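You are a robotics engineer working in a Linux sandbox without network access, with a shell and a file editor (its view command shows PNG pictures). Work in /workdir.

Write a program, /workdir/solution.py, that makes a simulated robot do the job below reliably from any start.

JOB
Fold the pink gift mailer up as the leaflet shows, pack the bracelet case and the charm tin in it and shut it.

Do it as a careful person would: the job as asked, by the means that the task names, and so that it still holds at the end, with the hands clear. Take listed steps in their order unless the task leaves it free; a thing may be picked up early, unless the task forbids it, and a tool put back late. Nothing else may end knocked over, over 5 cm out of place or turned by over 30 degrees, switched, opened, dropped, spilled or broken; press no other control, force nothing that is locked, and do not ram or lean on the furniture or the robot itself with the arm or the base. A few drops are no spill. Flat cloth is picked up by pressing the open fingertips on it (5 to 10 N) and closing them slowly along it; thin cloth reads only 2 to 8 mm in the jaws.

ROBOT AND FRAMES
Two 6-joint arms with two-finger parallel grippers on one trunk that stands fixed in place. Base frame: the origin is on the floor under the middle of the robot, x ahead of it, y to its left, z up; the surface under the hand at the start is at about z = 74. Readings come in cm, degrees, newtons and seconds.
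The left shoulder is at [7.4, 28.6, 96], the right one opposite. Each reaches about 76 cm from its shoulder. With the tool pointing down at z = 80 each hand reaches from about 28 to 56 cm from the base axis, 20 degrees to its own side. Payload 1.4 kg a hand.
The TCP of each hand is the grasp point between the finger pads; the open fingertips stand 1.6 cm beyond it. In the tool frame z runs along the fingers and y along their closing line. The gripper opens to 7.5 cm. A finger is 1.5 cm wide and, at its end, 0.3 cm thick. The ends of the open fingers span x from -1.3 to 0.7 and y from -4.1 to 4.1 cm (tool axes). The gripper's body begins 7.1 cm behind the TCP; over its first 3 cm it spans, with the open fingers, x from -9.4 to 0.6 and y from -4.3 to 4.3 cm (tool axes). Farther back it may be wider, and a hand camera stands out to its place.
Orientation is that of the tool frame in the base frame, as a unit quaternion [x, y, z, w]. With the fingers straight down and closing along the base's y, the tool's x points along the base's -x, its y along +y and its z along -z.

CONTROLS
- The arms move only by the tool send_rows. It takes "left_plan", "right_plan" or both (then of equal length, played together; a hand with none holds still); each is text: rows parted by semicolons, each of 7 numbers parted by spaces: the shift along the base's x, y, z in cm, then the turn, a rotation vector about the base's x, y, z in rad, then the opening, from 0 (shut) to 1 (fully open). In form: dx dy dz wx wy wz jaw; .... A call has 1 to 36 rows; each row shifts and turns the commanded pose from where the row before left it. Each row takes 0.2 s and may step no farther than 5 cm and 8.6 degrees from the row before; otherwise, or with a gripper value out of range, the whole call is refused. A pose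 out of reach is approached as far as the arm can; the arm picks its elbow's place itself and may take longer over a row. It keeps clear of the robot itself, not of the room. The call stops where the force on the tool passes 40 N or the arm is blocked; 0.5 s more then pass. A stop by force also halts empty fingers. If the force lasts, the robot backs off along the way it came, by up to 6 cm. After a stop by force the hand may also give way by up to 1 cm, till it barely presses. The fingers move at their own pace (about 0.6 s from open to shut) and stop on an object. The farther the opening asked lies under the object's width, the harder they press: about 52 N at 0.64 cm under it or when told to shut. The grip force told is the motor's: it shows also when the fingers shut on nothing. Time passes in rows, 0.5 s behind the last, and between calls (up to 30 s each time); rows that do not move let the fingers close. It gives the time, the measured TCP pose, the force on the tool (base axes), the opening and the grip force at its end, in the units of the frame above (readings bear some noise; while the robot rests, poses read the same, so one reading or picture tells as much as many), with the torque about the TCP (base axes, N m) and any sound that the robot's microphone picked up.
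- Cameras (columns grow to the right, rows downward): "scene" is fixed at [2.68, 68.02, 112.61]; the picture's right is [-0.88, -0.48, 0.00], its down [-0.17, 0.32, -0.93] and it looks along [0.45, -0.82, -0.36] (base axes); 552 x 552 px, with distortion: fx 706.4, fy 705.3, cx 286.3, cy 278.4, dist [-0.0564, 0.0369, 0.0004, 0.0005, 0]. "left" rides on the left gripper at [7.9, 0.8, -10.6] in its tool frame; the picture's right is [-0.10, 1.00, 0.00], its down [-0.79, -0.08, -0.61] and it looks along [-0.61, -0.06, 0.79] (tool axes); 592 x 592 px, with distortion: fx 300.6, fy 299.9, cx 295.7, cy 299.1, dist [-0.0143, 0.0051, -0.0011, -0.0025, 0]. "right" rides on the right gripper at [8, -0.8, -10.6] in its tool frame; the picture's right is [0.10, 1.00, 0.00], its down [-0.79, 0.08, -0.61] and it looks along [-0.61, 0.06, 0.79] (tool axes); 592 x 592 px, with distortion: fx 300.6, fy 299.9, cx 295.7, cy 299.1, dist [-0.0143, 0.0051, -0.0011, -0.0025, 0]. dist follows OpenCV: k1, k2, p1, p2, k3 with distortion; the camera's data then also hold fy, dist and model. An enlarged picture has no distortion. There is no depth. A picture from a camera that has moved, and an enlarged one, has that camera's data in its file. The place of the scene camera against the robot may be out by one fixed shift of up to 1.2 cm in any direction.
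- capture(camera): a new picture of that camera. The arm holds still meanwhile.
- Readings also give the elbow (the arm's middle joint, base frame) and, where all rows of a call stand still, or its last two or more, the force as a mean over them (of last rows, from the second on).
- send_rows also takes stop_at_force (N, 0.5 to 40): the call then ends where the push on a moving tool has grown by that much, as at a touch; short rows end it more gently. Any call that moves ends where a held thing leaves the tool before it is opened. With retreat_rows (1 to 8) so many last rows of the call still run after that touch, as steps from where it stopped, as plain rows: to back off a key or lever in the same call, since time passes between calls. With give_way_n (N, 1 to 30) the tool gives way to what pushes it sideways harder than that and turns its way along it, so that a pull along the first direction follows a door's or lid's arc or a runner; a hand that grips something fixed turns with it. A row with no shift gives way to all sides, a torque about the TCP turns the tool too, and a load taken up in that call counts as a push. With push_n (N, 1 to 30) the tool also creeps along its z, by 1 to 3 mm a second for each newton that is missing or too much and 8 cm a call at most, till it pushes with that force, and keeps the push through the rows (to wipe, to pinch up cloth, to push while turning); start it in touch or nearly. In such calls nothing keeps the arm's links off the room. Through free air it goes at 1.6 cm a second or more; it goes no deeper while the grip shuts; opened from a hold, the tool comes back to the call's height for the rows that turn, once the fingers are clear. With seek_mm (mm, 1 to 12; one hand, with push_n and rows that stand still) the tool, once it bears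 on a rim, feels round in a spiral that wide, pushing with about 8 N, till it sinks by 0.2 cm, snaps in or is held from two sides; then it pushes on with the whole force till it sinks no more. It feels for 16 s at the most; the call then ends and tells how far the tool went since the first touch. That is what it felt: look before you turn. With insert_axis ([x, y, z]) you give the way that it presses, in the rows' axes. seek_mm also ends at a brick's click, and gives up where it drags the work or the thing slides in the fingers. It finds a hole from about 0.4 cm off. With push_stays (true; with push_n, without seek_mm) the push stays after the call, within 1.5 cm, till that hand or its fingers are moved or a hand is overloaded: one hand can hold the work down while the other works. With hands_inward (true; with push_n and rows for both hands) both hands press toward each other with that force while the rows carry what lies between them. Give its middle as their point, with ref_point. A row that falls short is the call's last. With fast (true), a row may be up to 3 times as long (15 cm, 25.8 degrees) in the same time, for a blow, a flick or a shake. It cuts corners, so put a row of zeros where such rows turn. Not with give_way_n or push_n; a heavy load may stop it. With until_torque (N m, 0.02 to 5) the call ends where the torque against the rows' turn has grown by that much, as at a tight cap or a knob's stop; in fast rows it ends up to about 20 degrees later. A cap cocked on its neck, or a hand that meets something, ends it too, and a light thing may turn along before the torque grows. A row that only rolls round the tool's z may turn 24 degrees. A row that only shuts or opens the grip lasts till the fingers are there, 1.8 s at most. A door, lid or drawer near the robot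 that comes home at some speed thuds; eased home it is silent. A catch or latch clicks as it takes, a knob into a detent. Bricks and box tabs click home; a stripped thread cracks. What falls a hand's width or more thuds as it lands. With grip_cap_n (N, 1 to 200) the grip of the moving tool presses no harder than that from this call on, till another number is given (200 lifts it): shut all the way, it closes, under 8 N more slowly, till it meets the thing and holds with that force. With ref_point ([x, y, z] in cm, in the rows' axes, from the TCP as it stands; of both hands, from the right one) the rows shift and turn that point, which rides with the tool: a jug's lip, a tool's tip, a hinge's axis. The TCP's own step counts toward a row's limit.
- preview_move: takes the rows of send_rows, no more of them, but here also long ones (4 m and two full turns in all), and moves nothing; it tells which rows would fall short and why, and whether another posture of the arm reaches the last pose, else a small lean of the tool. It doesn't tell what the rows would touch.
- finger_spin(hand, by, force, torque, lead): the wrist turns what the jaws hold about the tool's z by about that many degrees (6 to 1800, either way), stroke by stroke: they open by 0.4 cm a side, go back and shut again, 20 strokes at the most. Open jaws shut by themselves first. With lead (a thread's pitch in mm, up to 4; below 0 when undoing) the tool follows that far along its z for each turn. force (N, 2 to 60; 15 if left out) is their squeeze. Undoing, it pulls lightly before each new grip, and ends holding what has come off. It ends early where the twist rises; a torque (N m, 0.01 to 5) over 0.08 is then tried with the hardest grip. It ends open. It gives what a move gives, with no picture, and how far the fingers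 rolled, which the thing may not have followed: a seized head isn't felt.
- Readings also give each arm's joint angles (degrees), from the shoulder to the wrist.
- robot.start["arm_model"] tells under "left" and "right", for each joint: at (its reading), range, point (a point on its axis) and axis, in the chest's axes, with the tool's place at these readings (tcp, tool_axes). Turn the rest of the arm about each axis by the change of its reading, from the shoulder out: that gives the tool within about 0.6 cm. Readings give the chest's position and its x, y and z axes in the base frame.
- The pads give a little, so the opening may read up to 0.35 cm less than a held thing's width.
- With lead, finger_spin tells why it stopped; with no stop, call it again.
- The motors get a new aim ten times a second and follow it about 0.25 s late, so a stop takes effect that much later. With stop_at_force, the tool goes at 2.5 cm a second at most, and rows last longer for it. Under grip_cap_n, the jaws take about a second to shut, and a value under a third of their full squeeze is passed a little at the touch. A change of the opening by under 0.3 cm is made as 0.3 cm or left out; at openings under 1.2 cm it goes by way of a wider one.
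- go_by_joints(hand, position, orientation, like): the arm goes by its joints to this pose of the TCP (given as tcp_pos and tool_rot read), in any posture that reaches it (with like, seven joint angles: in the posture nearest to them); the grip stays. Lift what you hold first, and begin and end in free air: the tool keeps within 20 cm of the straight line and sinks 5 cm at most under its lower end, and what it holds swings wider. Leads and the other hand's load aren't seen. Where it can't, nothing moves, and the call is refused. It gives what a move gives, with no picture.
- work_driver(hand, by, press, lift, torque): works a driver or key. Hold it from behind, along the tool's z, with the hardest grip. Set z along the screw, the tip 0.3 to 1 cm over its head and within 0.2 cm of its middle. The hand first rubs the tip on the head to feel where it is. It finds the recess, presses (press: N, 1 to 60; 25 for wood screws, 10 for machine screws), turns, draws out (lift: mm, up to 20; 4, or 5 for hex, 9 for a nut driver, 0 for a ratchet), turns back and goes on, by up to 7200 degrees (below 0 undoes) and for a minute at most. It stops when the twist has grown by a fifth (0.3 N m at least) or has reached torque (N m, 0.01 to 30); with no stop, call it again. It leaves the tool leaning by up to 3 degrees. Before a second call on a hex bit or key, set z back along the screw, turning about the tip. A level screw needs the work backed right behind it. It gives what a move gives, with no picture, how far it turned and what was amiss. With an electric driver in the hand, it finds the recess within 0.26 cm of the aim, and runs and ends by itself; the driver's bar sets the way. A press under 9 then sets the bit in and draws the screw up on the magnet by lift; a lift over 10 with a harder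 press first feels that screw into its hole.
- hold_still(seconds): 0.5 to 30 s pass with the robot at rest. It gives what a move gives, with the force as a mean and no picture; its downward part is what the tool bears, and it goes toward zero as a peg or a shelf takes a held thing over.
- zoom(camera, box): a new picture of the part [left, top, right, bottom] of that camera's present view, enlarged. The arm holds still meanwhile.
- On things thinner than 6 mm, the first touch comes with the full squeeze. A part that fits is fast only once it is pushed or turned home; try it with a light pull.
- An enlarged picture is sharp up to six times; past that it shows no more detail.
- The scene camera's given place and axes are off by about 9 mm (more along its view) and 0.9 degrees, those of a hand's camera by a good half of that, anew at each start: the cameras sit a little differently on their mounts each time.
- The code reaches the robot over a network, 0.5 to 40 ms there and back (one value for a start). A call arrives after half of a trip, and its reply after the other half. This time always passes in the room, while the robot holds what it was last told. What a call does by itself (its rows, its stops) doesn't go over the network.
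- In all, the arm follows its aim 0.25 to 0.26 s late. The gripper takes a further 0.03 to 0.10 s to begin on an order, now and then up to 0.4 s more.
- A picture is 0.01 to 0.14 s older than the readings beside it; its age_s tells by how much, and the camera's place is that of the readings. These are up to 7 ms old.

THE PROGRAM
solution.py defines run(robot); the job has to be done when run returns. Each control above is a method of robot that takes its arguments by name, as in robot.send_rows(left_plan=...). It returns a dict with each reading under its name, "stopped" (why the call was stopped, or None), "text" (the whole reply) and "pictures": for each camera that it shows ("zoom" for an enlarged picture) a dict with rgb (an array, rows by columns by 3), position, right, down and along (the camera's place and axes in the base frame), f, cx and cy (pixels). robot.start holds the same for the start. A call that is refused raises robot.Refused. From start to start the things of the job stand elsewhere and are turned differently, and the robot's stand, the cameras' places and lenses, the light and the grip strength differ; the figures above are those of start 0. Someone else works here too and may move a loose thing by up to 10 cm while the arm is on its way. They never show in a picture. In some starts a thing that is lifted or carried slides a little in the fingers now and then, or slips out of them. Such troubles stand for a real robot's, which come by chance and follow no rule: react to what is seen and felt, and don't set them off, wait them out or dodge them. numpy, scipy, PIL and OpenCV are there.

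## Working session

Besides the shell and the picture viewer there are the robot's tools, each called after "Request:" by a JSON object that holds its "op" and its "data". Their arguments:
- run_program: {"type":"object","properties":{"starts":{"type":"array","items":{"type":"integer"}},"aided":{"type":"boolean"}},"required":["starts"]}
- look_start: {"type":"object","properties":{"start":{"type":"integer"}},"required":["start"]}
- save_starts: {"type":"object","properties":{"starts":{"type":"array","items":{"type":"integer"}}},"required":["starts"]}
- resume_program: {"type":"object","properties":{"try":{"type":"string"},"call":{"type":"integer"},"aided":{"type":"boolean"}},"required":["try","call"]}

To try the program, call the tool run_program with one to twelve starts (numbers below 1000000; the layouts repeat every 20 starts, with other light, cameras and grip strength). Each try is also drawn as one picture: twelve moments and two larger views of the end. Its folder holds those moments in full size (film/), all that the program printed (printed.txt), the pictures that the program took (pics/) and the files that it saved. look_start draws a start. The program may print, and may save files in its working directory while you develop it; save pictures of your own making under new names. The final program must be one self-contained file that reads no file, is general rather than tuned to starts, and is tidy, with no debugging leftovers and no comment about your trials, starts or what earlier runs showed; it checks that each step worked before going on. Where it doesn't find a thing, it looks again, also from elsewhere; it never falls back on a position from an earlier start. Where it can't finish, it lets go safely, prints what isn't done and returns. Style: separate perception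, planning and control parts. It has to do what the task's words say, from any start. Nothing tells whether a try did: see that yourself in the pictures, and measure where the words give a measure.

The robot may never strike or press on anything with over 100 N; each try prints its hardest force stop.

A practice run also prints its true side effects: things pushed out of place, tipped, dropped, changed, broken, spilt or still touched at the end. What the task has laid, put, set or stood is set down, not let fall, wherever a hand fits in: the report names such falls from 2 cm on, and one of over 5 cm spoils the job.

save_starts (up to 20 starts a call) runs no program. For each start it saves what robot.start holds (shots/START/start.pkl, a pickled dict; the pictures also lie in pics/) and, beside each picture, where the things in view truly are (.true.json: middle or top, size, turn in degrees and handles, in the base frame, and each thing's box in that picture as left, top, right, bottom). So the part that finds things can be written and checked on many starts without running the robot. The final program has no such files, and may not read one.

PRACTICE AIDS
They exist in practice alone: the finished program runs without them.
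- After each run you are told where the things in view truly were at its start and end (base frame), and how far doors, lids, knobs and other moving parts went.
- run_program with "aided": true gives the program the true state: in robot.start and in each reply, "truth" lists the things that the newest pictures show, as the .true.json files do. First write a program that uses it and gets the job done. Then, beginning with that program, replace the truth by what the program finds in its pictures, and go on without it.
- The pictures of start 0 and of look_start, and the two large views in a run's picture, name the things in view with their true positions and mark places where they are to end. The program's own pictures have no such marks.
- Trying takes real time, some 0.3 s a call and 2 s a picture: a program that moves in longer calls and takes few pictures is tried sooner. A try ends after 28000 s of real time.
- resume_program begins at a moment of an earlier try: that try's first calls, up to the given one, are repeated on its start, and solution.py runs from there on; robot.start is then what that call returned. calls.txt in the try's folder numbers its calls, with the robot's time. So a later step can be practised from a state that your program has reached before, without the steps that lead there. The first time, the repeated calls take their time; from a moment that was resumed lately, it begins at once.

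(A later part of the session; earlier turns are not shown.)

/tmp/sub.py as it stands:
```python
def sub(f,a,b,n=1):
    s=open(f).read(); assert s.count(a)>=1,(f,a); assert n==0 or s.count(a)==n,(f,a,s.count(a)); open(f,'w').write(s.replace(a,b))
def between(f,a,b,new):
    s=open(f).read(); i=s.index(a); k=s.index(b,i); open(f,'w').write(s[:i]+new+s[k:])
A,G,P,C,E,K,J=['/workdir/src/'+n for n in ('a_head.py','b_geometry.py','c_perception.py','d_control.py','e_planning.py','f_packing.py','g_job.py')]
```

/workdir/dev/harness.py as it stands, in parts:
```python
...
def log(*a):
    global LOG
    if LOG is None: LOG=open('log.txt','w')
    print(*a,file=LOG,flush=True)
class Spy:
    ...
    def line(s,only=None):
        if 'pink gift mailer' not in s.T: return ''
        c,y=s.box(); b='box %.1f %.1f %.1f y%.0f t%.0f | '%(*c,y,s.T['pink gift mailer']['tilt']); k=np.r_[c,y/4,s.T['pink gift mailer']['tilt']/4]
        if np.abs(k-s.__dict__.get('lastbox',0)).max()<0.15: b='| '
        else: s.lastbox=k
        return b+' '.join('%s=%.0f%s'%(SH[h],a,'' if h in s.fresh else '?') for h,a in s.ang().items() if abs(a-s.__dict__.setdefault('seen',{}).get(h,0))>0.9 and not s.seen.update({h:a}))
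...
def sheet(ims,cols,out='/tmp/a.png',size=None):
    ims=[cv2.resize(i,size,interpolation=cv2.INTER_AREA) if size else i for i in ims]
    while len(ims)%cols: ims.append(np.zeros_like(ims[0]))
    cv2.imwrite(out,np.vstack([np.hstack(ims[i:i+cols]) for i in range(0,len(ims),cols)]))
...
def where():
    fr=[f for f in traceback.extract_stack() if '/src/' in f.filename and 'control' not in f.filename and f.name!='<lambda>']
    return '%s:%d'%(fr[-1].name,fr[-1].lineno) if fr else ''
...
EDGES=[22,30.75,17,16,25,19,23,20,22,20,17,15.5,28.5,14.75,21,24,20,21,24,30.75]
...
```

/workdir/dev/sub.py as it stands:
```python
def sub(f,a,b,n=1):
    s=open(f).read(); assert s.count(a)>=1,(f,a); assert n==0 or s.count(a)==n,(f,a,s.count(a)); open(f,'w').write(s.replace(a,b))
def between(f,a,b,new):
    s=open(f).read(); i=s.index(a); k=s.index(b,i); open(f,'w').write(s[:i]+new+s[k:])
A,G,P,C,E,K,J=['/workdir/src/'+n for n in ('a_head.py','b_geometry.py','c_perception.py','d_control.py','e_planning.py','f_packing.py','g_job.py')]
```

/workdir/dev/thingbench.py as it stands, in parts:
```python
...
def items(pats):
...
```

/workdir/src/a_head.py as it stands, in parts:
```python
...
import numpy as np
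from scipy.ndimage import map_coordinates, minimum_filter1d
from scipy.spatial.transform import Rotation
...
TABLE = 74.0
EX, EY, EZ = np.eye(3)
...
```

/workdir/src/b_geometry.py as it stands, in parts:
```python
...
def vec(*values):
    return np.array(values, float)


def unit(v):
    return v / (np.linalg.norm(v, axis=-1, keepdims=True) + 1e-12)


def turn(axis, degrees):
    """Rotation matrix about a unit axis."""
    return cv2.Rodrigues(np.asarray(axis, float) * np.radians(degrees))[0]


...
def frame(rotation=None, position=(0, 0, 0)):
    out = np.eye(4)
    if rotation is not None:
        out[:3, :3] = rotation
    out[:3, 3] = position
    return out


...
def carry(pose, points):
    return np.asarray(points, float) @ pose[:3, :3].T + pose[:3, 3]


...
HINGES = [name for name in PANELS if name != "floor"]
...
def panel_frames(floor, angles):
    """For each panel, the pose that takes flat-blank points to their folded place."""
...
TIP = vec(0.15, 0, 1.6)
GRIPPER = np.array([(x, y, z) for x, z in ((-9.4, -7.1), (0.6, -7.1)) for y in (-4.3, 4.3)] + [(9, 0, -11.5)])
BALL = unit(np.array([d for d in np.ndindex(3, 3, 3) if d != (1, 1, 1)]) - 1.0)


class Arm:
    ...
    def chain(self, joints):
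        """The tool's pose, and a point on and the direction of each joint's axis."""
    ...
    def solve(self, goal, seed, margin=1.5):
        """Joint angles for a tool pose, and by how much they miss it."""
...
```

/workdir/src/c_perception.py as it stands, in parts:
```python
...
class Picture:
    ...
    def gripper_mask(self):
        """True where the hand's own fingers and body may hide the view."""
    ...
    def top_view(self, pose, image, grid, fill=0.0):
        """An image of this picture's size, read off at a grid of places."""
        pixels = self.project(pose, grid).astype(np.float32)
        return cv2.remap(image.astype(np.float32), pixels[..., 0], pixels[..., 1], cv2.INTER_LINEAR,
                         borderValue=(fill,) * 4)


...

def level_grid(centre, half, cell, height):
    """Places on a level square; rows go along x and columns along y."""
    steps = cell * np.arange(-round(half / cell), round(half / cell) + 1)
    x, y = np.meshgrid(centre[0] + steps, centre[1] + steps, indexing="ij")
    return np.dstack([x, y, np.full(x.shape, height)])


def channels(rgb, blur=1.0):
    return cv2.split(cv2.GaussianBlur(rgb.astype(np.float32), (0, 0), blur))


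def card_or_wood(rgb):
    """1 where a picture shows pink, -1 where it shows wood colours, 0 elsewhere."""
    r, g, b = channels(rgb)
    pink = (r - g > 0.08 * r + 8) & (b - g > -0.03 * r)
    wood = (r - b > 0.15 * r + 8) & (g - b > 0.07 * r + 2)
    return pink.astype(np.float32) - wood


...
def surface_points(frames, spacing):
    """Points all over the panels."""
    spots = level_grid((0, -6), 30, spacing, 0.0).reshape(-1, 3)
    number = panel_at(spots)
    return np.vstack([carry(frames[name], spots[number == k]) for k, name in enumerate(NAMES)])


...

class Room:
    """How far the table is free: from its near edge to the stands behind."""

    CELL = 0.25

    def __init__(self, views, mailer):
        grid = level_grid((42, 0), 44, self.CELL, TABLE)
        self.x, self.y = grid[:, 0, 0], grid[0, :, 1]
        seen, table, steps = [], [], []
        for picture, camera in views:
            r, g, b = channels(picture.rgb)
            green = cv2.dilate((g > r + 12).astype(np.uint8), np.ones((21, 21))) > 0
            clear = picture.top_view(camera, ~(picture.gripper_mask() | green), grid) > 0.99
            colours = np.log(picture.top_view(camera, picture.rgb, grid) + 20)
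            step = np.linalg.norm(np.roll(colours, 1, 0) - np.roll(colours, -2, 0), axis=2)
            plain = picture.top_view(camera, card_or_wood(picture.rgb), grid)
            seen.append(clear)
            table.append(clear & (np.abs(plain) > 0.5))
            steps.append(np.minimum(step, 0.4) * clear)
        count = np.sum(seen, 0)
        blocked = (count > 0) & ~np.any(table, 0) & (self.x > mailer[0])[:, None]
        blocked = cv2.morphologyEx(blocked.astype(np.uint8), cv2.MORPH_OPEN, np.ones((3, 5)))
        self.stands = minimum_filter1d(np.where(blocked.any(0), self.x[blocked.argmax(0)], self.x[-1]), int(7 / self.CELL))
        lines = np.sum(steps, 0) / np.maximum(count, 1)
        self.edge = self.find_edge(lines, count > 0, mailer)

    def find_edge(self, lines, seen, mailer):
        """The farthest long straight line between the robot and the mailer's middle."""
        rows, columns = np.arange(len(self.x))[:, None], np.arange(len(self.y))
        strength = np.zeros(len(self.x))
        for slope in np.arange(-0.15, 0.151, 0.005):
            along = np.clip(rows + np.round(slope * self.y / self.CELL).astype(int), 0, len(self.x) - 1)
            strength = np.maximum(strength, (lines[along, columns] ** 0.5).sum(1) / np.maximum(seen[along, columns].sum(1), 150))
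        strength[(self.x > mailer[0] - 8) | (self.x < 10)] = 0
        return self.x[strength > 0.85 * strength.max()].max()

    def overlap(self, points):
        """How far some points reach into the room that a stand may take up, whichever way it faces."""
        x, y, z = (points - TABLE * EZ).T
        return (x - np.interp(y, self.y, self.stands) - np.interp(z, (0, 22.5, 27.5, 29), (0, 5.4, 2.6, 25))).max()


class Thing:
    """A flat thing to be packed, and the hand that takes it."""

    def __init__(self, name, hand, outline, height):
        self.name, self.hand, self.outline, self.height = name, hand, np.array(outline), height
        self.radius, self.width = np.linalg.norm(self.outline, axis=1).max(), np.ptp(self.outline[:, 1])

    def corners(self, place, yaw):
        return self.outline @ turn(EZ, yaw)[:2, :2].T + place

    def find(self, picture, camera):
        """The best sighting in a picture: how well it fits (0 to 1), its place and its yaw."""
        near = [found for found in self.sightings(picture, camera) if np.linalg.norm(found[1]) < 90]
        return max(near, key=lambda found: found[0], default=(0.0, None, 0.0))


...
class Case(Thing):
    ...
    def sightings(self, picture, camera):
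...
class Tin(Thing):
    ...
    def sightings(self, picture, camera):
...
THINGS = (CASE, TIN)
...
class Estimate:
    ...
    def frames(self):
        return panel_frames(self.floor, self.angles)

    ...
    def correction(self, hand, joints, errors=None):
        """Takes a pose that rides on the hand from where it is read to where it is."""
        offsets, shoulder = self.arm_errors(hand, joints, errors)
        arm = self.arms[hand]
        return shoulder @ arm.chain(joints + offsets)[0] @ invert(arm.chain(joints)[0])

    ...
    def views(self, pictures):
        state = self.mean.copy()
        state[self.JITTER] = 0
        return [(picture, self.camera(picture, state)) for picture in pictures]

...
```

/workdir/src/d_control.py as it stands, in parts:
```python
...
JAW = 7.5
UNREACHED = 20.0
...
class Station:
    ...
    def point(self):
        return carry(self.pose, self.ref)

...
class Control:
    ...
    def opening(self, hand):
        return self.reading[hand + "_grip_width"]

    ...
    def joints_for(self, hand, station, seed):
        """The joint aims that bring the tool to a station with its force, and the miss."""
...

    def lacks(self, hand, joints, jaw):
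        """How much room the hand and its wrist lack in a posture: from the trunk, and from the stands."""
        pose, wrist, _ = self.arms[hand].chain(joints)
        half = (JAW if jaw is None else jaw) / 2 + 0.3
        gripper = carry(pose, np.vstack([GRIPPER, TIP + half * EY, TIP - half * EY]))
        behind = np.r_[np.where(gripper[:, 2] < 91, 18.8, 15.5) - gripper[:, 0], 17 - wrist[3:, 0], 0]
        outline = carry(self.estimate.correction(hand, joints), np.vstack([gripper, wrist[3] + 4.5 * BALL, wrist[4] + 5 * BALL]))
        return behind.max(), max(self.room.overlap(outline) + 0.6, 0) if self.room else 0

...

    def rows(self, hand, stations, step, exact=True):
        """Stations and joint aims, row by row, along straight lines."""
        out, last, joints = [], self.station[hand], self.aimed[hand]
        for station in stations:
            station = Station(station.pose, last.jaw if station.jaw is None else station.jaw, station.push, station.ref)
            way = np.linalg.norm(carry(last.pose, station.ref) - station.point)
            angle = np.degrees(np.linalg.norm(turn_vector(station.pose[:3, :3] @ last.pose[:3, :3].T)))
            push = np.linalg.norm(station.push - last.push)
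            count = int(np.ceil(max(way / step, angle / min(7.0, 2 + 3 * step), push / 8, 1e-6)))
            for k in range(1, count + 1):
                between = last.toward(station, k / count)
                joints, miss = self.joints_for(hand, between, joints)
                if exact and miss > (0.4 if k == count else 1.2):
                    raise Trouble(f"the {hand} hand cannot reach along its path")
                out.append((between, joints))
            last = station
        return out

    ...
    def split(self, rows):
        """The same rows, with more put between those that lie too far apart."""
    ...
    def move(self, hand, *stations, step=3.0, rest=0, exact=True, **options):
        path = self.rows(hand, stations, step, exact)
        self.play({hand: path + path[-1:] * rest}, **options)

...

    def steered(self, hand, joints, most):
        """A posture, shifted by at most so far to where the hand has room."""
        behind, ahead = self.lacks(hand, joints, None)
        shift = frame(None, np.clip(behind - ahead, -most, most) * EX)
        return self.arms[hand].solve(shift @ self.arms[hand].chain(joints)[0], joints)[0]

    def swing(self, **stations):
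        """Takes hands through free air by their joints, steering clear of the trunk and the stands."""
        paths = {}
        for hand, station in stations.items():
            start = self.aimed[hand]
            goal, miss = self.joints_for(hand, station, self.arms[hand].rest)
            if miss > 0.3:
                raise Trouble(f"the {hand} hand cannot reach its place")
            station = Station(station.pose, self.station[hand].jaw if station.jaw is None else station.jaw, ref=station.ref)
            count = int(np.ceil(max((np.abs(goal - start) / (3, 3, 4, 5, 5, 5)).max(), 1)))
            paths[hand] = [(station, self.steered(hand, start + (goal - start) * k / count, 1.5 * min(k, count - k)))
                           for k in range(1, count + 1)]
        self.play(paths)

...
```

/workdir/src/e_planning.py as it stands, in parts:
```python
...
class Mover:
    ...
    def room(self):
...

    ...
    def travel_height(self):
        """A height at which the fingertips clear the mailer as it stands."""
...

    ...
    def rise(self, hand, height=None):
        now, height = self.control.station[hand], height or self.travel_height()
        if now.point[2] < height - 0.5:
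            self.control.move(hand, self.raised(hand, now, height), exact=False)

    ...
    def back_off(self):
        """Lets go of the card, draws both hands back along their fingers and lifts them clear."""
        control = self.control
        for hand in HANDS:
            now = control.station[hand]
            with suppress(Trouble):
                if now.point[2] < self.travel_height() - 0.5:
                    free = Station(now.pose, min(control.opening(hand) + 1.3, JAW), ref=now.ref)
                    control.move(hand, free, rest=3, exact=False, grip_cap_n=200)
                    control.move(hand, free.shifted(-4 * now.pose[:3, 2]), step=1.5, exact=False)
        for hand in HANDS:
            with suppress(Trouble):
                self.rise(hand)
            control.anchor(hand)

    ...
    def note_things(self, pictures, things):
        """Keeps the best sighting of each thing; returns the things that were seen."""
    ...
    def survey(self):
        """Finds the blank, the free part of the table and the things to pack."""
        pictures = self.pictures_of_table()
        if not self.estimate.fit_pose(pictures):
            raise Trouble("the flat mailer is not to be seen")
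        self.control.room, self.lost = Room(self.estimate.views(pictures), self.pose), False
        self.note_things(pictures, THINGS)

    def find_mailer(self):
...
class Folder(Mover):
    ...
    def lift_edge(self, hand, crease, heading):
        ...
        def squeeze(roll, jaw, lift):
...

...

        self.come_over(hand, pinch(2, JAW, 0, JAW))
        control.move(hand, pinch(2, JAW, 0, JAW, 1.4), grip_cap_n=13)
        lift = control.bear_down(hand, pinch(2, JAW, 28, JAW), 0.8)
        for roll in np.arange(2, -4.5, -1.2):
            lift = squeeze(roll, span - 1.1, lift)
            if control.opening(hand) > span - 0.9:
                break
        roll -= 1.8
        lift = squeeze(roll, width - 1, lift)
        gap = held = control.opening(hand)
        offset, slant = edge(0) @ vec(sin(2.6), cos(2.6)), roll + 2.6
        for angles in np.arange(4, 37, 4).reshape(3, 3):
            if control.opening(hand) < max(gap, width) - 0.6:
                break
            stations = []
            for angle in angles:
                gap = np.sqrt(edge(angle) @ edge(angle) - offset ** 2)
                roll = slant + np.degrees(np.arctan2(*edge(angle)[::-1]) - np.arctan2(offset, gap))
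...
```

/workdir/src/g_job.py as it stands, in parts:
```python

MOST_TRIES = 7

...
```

```bash
cd /workdir; cat dev/roomview.py; cat dev/clear.py; cat dev/allmock.sh; cat /tmp/sol_mock.py; sed -n 1,200p dev/mock.py; cat dev/sum2.sh
```

```text
import sys; sys.path.insert(0,'/workdir/dev')
from harness import *
ims=[]
for d in sys.argv[1:]:
    f=sorted(glob.glob(d+'/thing_0[12]*.pkl'))[0]; D=pickle.load(open(f,'rb')); T=dict(D['T'])
    for g in sorted(glob.glob(d+'/ck_*.pkl'))[1:4]:
        for n,t in pickle.load(open(g,'rb'))['T'].items(): T.setdefault(n,t)
    m=T['pink gift mailer']; room=Room(D['views'],vec(*m['centre'][:2],m['yaw']%360-180))
    xs=np.arange(10,90,0.25); ys=np.arange(-72,72,0.25); grid=np.stack([*np.meshgrid(xs,ys,indexing='ij'),np.full((len(xs),len(ys)),TABLE)],-1)
    acc=np.zeros(grid.shape); n=np.zeros(grid.shape[:2]); tab=np.zeros(grid.shape[:2],bool)
    for p,cam in D['views']:
        clear=p.top_view(cam,~p.gripper_mask(),grid)>0.99; acc+=p.top_view(cam,p.rgb,grid)*clear[...,None]; n+=clear
        tab|=clear&(np.abs(p.top_view(cam,card_or_wood(p.rgb),grid))>0.5)
    im=(acc/np.maximum(n,1)[...,None]).astype(np.uint8)[...,::-1].copy(); im[(n>0)&~tab]//=2; im[(n>0)&~tab,0]=200
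    px=lambda x,y:(int((y+72)*4),int((x-10)*4))
    for x,y in zip(room.stands,room.y): cv2.circle(im,px(x,y),1,(0,255,0),-1)
    for k,t in T.items():
        if 'leaflet' in k:
            c=np.array([(a*21,b*9.65) for a,b in((1,1),(1,-1),(-1,-1),(-1,1))])@turn(EZ,t['yaw'])[:2,:2].T+t['centre'][:2]
            cv2.polylines(im,[np.array([px(*q) for q in c])],True,(0,0,255),1); print(d,k,np.round(t['centre'],1),t['yaw'])
    ims.append(im[::-1,::-1].copy())
sheet(ims,2)
from harness import *
X=[-5.69,-8.76,2.9,3.48,3.92,0.07,5.48,4.84,4.05]
def seg(a,b,n=14): return a+(b-a)*np.linspace(0,1,n)[:,None]
def balls(T,P,x=X):
    a=carry(T,(x[0],0,x[1])); b=carry(T,(x[2],0,x[3]))
    return np.vstack([np.c_[seg(a,b),np.linspace(x[4],x[5],14)],np.c_[seg(P[2],P[3]),np.full(14,x[6])],np.c_[seg(P[3],P[4],5),np.full(5,x[7])],np.c_[seg(P[4],P[5],4),np.full(4,x[8])]])
def hand_gap(a,b):
    A,C=balls(*a[:2]),balls(*b[:2]); return (np.linalg.norm(A[:,None,:3]-C[None,:,:3],axis=2)-A[:,3:]-C[None,:,3]).min()
def body_gap(a):
    T,P=a[:2]; x,_,z=carry(T,np.vstack([GRIPPER,TIP])).T; return min((x-np.where(z<91,18.8,15.5)).min(),P[3:,0].min()-17)+1
def stand_gap(a,room):
    T,P=a[:2]; return -room.overlap(np.vstack([carry(T,np.vstack([GRIPPER,TIP])),P[3]+4.5*BALL,P[4]+5*BALL])) if room else 9
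def hull(T,jaw):
    """corner points of fingers, body and camera"""
    p=[FINGER_HULL*(1,s,1)+(0,s*jaw/2,0) for s in (1,-1)]
    p=[np.c_[q[:,0],np.clip(q[:,1],-4.3,4.3),np.minimum(q[:,2],1.6)] for q in p]
    body=[(x,y,z) for x in (-9.4,0.6) for y in (-4.3,4.3) for z in (-7.1,-10.1)]
    cam=[(x,y,z) for x in (6,11) for y in (-3,3) for z in (-9,-13)]
    return carry(T,np.vstack(p)),carry(T,body),carry(T,cam)
if __name__=='__main__':
    out,arms=pickle.load(open('/workdir/runs/010_start14/probe.pkl','rb')); g=[]
    for kind,k,p,why,lp,lq,j in out:
        if k is None or 'body' not in why or k<1: continue
        q,m=arms['right'].solve(p,arms['right'].rest)
        if m<0.1: g.append(body_gap(arms['right'].chain(q)))
    print(np.percentile(g,[0,5,25,50,75,95,100]))
#!/bin/bash
cd /workdir
one(){ SOL=/tmp/sol_mock.py MOCKDIR=/tmp/mock_$1 python3 dev/mock.py $1 > /tmp/mock_$1.out 2>&1; }
for i in "$@"; do one $i & if (( $(jobs -r | wc -l) >= 2 )); then wait -n; fi; done; wait
for i in "$@"; do echo "== $i: $(grep -E 'STEP' /tmp/mock_$i/log.txt | sed 's/.*\[/[/' | uniq | tail -n +2 | tr -d '\n' | tr -s ' ') $(grep -E 'TROUBLE|GIVE|DONE' /tmp/mock_$i/log.txt| cut -c1-170) n=$(grep -c STEP /tmp/mock_$i/log.txt)"; awk '/CLOSE/{for(i=1;i<=NF;i++){if($i=="hands")h=$(i+1); if($i=="body")b=$(i+1); if($i=="table")t=$(i+1); if($i=="stand")s=$(i+1)} if(h<3.5||b<0.5||t<0.7||s<0)print} /Error|Traceback/{print}' /tmp/mock_$i.out | head -${NL:-3}; done
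import sys,re; sys.path.insert(0,'/workdir/dev')
from harness import *
def run(robot): drive(begin(robot),tries=5,troubles=4)
"""Dry run of solution.py on a purely kinematic robot (blank pictures): catches crashes and reach faults."""
import sys,os,pickle,json,runpy
sys.path.insert(0,'/workdir/dev')
from harness import *
from clear import *
CONTROL=[None]
_play=Control.play
def play(self,*a,**k): CONTROL[0]=self; return _play(self,*a,**k)
Control.play=play
class Mock:
    class Refused(Exception): pass
    def __init__(s,i,ck=None):
        s.start=pickle.load(open(f'/workdir/shots/{i}/start.pkl','rb')); T={}
        for c in ['scene','left','right']:
            for t in json.load(open(f'/workdir/shots/{i}/pics/000_{c}.true.json'))['things']: T[t['name']]=t
        s.start['truth']=list(T.values()); s.cur={k:v for k,v in s.start.items() if k!='pictures'}
        s.arms={h:Arm(s.start['arm_model'][h],np.array(s.start['chest position'])) for h in HANDS}
        s.mount={h:invert(s.pose(h))@Picture(s.start['pictures'][h],h,0,0,0).pose for h in HANDS}
        if ck:
            s.start['truth']=[]
            o=pickle.load(open(ck,'rb'))['obj']; c=getattr(o,'control',o); s.cur={k:v for k,v in c.reading.items() if k not in('pictures','truth')}
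        s.cur['text']=''; s.cur['stopped']=None; s.P={h:s.pose(h) for h in HANDS}
    def pose(s,h): return frame(Rotation.from_quat(s.cur[h+'_tool_rot']).as_matrix(),s.cur[h+'_tcp_pos'])
    def send_rows(s,left_plan=None,right_plan=None,**kw):
        s.cur=dict(s.cur); s.k=getattr(s,'k',0)+1
        R={h:np.array([[float(v) for v in r.split()] for r in pl.split(';')]) for h,pl in (('left',left_plan),('right',right_plan)) if pl}
        q={h:np.array(s.cur[h+'_joint angles'])[JOINTS] for h in HANDS}; n=len(next(iter(R.values()))); assert n<=36; G=[]
        for k in range(n):
            for h in R:
                r=R[h][k]; assert np.linalg.norm(r[:3])<=5 and np.degrees(np.linalg.norm(r[3:6]))<=8.6 and 0<=r[6]<=1,r
                s.P[h]=frame(cv2.Rodrigues(r[3:6])[0]@s.P[h][:3,:3],s.P[h][:3,3]+r[:3]); q[h],_=s.arms[h].solve(s.P[h],q[h],0)
            C={h:s.arms[h].chain(q[h]) for h in HANDS}
            G.append((hand_gap(C['left'],C['right']),min(body_gap(C[h]) for h in R),min(np.vstack(hull(C[h][0],0)[1:])[:,2].min() for h in R)-TABLE,min(stand_gap(C[h],CFG['job'].room) for h in R)))
        G=np.min(G,0)
        if (G<(4.0,1.0,0.7,0.0)).any():
            fr=[f for f in traceback.extract_stack() if '/src/' in f.filename and 'control' not in f.filename and f.name not in ('work','<lambda>')]
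            print('CLOSE call',s.k,list(R),'hands %.1f body %.1f table %.1f stand %.1f'%tuple(G),' > '.join('%s:%d'%(f.name,f.lineno) for f in fr))
        for h in R:
            s.cur[h+'_tcp_pos']=s.P[h][:3,3].tolist(); s.cur[h+'_tool_rot']=Rotation.from_matrix(s.P[h][:3,:3]).as_quat().tolist()
            s.cur[h+'_joint angles']=np.insert(q[h],2,0).tolist(); s.cur[h+'_grip_width']=R[h][-1,6]*7.5
            s.cur.pop(h+'_mean force',None); st=CONTROL[0].station[h]; s.cur[h+'_force']=list(-st.push+(0,0,10*(not st.push.any() and any(f.name=='feel_down' for f in traceback.extract_stack()))))
            if any(f.name=='lift_edge' for f in traceback.extract_stack()): s.cur[h+'_grip_width']=max(6.5,s.cur[h+'_grip_width'])
        s.cur['t']+=0.2*n+0.5
        return s.cur
    def hold_still(s,seconds): return s.cur
    def go_by_joints(s,hand,**k): s.P[hand]=s.pose(hand); return s.cur
    def capture(s,camera):
        p=dict(s.start['pictures'][camera]); p['rgb']=p['rgb']*0+100
        if camera!='scene':
            T=s.P[camera]@s.mount[camera]; p.update(position=T[:3,3],right=T[:3,0],down=T[:3,1],along=T[:3,2])
        return dict(text='',stopped=None,pictures={camera:p,'zoom':p})
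    def zoom(s,camera,box): return s.capture(camera)
if __name__=='__main__':
    sys.argv[2:]=[os.path.abspath(a) for a in sys.argv[2:]]; D=os.environ.get('MOCKDIR','/tmp/mock'); os.makedirs(D,exist_ok=True); os.chdir(D)
    START=int(sys.argv[1]); runpy.run_path(os.environ.get('SOL','/workdir/solution.py'))['run'](Mock(int(sys.argv[1]),sys.argv[2] if len(sys.argv)>2 else None)); print('mock ok')
#!/bin/bash
# short summary: no pose errors, only changed hinges
cd /workdir; dev/sum.sh "$@" | sed -E 's/ err\[[^]]*\]//g; s/ R=[0-9]\([^)]*\)//g; s/ I=[0-9]\([^)]*\)//g; s/fold the //; s/ t=[0-9]+//; s/THING (#[0-9]+) (bracelet|charm) /\1 /g; s/work:[0-9]+ > //; s/stopped in row [0-9]+ //; s/a move was cut short: //; s/the force on the tool passed its limit at//; s/\(the readings[^[]*//; s/ \|#[0-9]+( \|)/ |\1/g; s/\(([+-][01]\.[0-9]\??)\)//g' | grep -v "^Could\|^Backing" | cut -c1-${W:-420}
```

```bash
cd /workdir; cp -r src dev/src_ctx10; python3 dev/roomview.py runs/062_start3 runs/062_start12 runs/062_start24 runs/062_start33; ls runs | tail -30; ls shots | head -50
```

```text
runs/062_start3 folding leaflet [60.1 34.  87.3] 90.0
runs/062_start3 mailer leaflet [ 63.1 -12.4  87.3] -106.0
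runs/062_start12 folding leaflet [75.1 34.  87.3] 90.0
runs/062_start24 folding leaflet [70.1 34.  87.3] 90.0
runs/062_start24 mailer leaflet [ 70.  -11.   87.3] -101.0
runs/062_start33 folding leaflet [60.1 24.  87.3] 90.0
runs/062_start33 mailer leaflet [ 64.9 -21.5  87.3] -86.0
044_start14
045_start14
046_start14
047_start14
048_start14
049_start1
049_start12
049_start13
049_start19
049_start3
049_start4
050_start14
051_start14
052_start14
053_start14
054_start14
055_start14
056_start14
057_start14
058_start1
058_start34
059_start1
059_start13
060_start12
061_start1
061_start13
062_start12
062_start24
062_start3
062_start33
0
1
10
11
12
13
14
15
16
17
18
19
2
3
4
5
6
7
8
9
```

View /tmp/a.png

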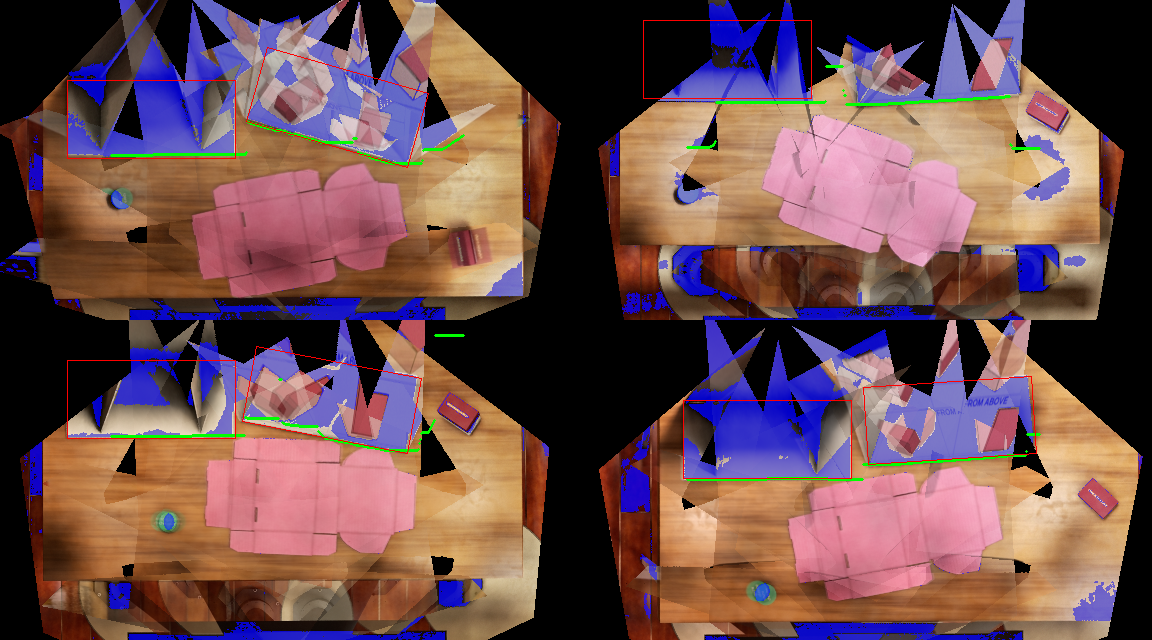

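```bash
cd /workdir; cat > /tmp/ed.py <<'EOF'
import sys; sys.path.insert(0,'/workdir/dev')
from sub import *
sub(A,"from scipy.ndimage import map_coordinates, minimum_filter1d","from scipy.ndimage import grey_closing, grey_opening, map_coordinates")
sub(G,"""BALL = unit(np.array([d for d in np.ndindex(3, 3, 3) if d != (1, 1, 1)]) - 1.0)
""","""GIRTHS = vec(0.6, 0.6, 0.6, 0.6, 3.0, 0.4, 0.4, 5.0, 5.5, 5.0)      # about those points, the fingertips, forearm and wrist
""")
between(P,"def level_grid(","def channels(",'''def level_grid(centre, half, cell, height):
    """Places on a level rectangle; rows go along x and columns along y."""
    steps = [middle + cell * np.arange(-count, count + 1) for middle, count in zip(centre, np.round(half * np.ones(2) / cell))]
    x, y = np.meshgrid(*steps, indexing="ij")
    return np.dstack([x, y, np.full(x.shape, height)])


''')
between(P,"class Room:","class Thing:",'''class Room:
    """How far the table is free: from its near edge to the stands behind."""

    CELL = 0.25
    STAND_HEIGHT = 26.5
    STAND_SLANT = (0, 18, STAND_HEIGHT), (0, 4.3, 3)

    def __init__(self, views, card, things):
        """Takes views of the table, points on the blank, and the place and radius of each loose thing."""
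        self.grid = level_grid((48, 0), (44, 68), self.CELL, TABLE)
        self.x, self.y = self.grid[:, 0, 0], self.grid[0, :, 1]
        self.middle = card[:, 0].mean()
        covered = np.zeros(self.grid.shape[:2], np.uint8)
        for (x, y), radius in [(point[:2], 1.2) for point in card] + [(place, radius + 2.5) for place, radius in things]:
            cv2.circle(covered, (int((y - self.y[0]) / self.CELL), int((x - self.x[0]) / self.CELL)), int(radius / self.CELL), 1, -1)
        self.free = covered > 0
        shown = [picture.top_view(camera, ~picture.gripper_mask(), self.grid) > 0.99 for picture, camera in views]
        self.seen = np.any(shown, 0)
        self.see_table(views)
        self.edge = self.find_edge(views, shown)

    def see_table(self, views):
        """Notes where views show bare table; a stand begins where none is to be seen for a long way on."""
        for picture, camera in views:
            r, _, b = channels(picture.rgb)
            wood, warmth = (card_or_wood(picture.rgb) < 0) & ~picture.gripper_mask(), np.log((r + 10) / (b + 10))
            if wood.any():
                bare = picture.top_view(camera, wood & (warmth > 0.6 * np.median(warmth[wood])), self.grid) > 0.5
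                self.free |= cv2.morphologyEx(bare.astype(np.uint8), cv2.MORPH_OPEN, np.ones((5, 5))) > 0
        free_on, seen_on = (cv2.blur(cells.astype(np.float32), (1, int(15 / self.CELL)), anchor=(0, 0), borderType=cv2.BORDER_CONSTANT)
                            for cells in (self.free, self.seen))
        begins = self.seen & (free_on < 0.01) & (seen_on > 0.3) & (self.x > self.middle)[:, None]
        fronts = np.where(begins.any(0), self.x[begins.argmax(0)], self.x[-1])
        self.stands = grey_closing(grey_opening(fronts, int(9 / self.CELL)), int(9 / self.CELL))

    def find_edge(self, views, shown):
        """The farthest long straight line between the robot and the blank's middle."""
        lines, count = 0, np.sum(shown, 0) * (np.abs(self.y) < 44)
        for (picture, camera), clear in zip(views, shown):
            colours = np.log(picture.top_view(camera, picture.rgb, self.grid) + 20)
            step = np.linalg.norm(np.roll(colours, 1, 0) - np.roll(colours, -2, 0), axis=2)
            lines = lines + np.minimum(step, 0.4) * clear * (count > 0) / np.maximum(count, 1)
        rows, columns = np.arange(len(self.x))[:, None], np.arange(len(self.y))
        strength = np.zeros(len(self.x))
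        for slope in np.arange(-0.15, 0.151, 0.005):
            along = np.clip(rows + np.round(slope * self.y / self.CELL).astype(int), 0, len(self.x) - 1)
            strength = np.maximum(strength, np.sqrt(lines[along, columns]).sum(1) / np.maximum((count[along, columns] > 0).sum(1), 150))
        strength[(self.x > self.middle - 8) | (self.x < 10)] = 0
        return self.x[strength > 0.85 * strength.max()].max()

    def overlap(self, points, radii=0.0):
        """How far balls about some points reach into the room that a stand may take up, whichever way it faces."""
        x, y, z = (points - TABLE * EZ).T[..., None]
        ahead = self.stands[::4] + np.interp(z, *self.STAND_SLANT) - x
        over, aside = z - self.STAND_HEIGHT, np.maximum(np.abs(y - self.y[::4]) - 2 * self.CELL, 0)
        outside = np.sqrt(np.maximum(ahead, 0) ** 2 + np.maximum(over, 0) ** 2 + aside ** 2)
        return (radii - np.where(outside > 0, outside, np.maximum(ahead, over)).min(1)).max()


''')
between(C,"    def lacks(","    def rows(",'''    def lacks(self, hand, joints, jaw, margin=0.3):
        """How much room the hand and its wrist lack in a posture: from the trunk, and from the stands."""
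        pose, arm, _ = self.arms[hand].chain(joints)
        half = (JAW if jaw is None else jaw) / 2 + 0.3
        gripper = carry(pose, np.vstack([GRIPPER, TIP + half * EY, TIP - half * EY]))
        behind = np.r_[np.where(gripper[:, 2] < 91, 18.8, 15.5) - gripper[:, 0], 17 - arm[3:, 0], 0].max()
        if self.room is None:
            return behind, 0
        balls = carry(self.estimate.correction(hand, joints), np.vstack([gripper, 0.3 * arm[2] + 0.7 * arm[3], arm[3:5]]))
        return behind, max(self.room.overlap(balls, GIRTHS) + margin, 0)

    def crowding(self, hand, station):
        """How much room a hand lacks at a station; a great deal where it cannot get at all."""
        joints, miss = self.joints_for(hand, station, self.arms[hand].rest)
        behind, ahead = self.lacks(hand, joints, station.jaw)
        return UNREACHED + miss + behind if miss > 0.1 or behind > 0 else ahead

''')
between(C,"    def steered(","    def swing(",'''    def steered(self, hand, joints, most):
        """A posture, shifted by at most so far to where the hand has room."""
        arm, shift = self.arms[hand], 0.0
        pose = arm.chain(joints)[0]
        for _ in range(4):
            behind, ahead = self.lacks(hand, joints, None, margin=2.5)
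            if behind == ahead == 0:
                break
            shift = np.clip(shift + (behind or -ahead), -most, most)
            joints = arm.solve(frame(None, shift * EX) @ pose, joints)[0]
        return joints

''')
sub(E,"""        if now.point[2] < height - 0.5:
            self.control.move(hand, self.raised""","""        if carry(now.pose, TIP)[2] < height - 0.5:
            self.control.move(hand, self.raised""")
sub(E,"""                if now.point[2] < self.travel_height() - 0.5:""","""                if carry(now.pose, TIP)[2] < self.travel_height() - 0.5:""")
sub(E,"""        self.control.room, self.lost = Room(self.estimate.views(pictures), self.pose), False
        self.note_things(pictures, THINGS)
""","""        things = [(self.sightings[thing][0], thing.radius) for thing in self.note_things(pictures, THINGS)]
        self.control.room = Room(self.estimate.views(pictures), surface_points(self.estimate.frames(), 1.0), things)
        self.lost = False
""")
sub(E,"""        roll -= 1.8
        lift = squeeze(roll, width - 1, lift)
""","""        for deeper in (1.8, 1.1):
            caught, roll = control.opening(hand), roll - deeper
            lift = squeeze(roll, width - 1, lift)
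            if control.opening(hand) < caught + 0.15:
                break
""")
sub(J,"MOST_TRIES = 7","MOST_TRIES = 10")
EOF
python3 /tmp/ed.py
cat > dev/roomview.py <<'EOF'
import sys; sys.path.insert(0,'/workdir/dev')
from harness import *
ims=[]
for d in sys.argv[1:]:
    f=sorted(glob.glob(d+'/thing_0[012]*.pkl'))
    if not f: continue
    D=pickle.load(open(f[0],'rb')); T=dict(D['T'])
    if len(D['views'])<8 or 'pink gift mailer' not in T: continue
    for g in sorted(glob.glob(d+'/ck_[0-9]*.pkl'))[1:4]:
        for n,t in pickle.load(open(g,'rb'))['T'].items(): T.setdefault(n,t)
    m=T['pink gift mailer']; card=surface_points(panel_frames(frame(turn(EZ,m['yaw']%360-180),(*m['centre'][:2],TABLE)),{h:0 for h in HINGES}),1.0)
    things=[(vec(*T[t.name]['centre'][:2]),t.radius) for t in THINGS if t.name in T]
    t0=time.time(); room=Room(D['views'],card,things); t0=time.time()-t0
    grid=room.grid
    acc=np.zeros(grid.shape); n=np.zeros(grid.shape[:2])
    for p,cam in D['views']:
        clear=p.top_view(cam,~p.gripper_mask(),grid)>0.99; acc+=p.top_view(cam,p.rgb,grid)*clear[...,None]; n+=clear
    im=(acc/np.maximum(n,1)[...,None]).astype(np.uint8)[...,::-1].copy(); b=room.seen&~room.free; im[b]//=2; im[b,0]=200
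    px=lambda x,y:(int((y-room.y[0])*4),int((x-room.x[0])*4))
    for x,y in zip(room.stands,room.y): cv2.circle(im,px(x,y),2,(0,255,0),-1)
    cv2.line(im,px(room.edge,-60),px(room.edge,60),(0,255,255),1)
    for k,t in T.items():
        if 'leaflet' in k:
            c=np.array([(a*21,b*9.65) for a,b in((1,1),(1,-1),(-1,-1),(-1,1))])@turn(EZ,t['yaw'])[:2,:2].T+t['centre'][:2]
            cv2.polylines(im,[np.array([px(*q) for q in c])],True,(0,0,255),1)
    i=int(d.split('start')[1]); print(d,'edge %.1f true %.1f  t%.1f'%(room.edge,EDGES[i%20],t0))
    im=im[::-1,::-1].copy(); cv2.putText(im,d[5:],(5,345),0,0.6,(255,255,255),2); ims.append(im)
sheet(ims,3,size=(436,282))
EOF
ls -d runs/*/thing_0[012]*.pkl | sed 's/\/thing.*//' | uniq | tr '\n' ' '; python3 dev/roomview.py $(ls -d runs/*/thing_0[012]*.pkl | sed 's/\/thing.*//' | uniq)
```

```text
runs/050_start14 runs/058_start1 runs/058_start34 runs/059_start1 runs/059_start13 runs/061_start1 runs/061_start13 runs/062_start12 runs/062_start24 runs/062_start3 runs/062_start33 runs/050_start14 edge 19.8 true 21.0  t0.4
runs/058_start1 edge 31.0 true 30.8  t0.4
runs/058_start34 edge 19.5 true 21.0  t0.4
runs/059_start1 edge 31.0 true 30.8  t0.4
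runs/059_start13 edge 15.0 true 14.8  t0.4
runs/061_start1 edge 31.0 true 30.8  t0.4
runs/061_start13 edge 15.0 true 14.8  t0.4
runs/062_start12 edge 28.5 true 28.5  t0.4
runs/062_start24 edge 25.0 true 25.0  t0.4
runs/062_start3 edge 16.0 true 16.0  t0.4
runs/062_start33 edge 14.8 true 14.8  t0.4
```

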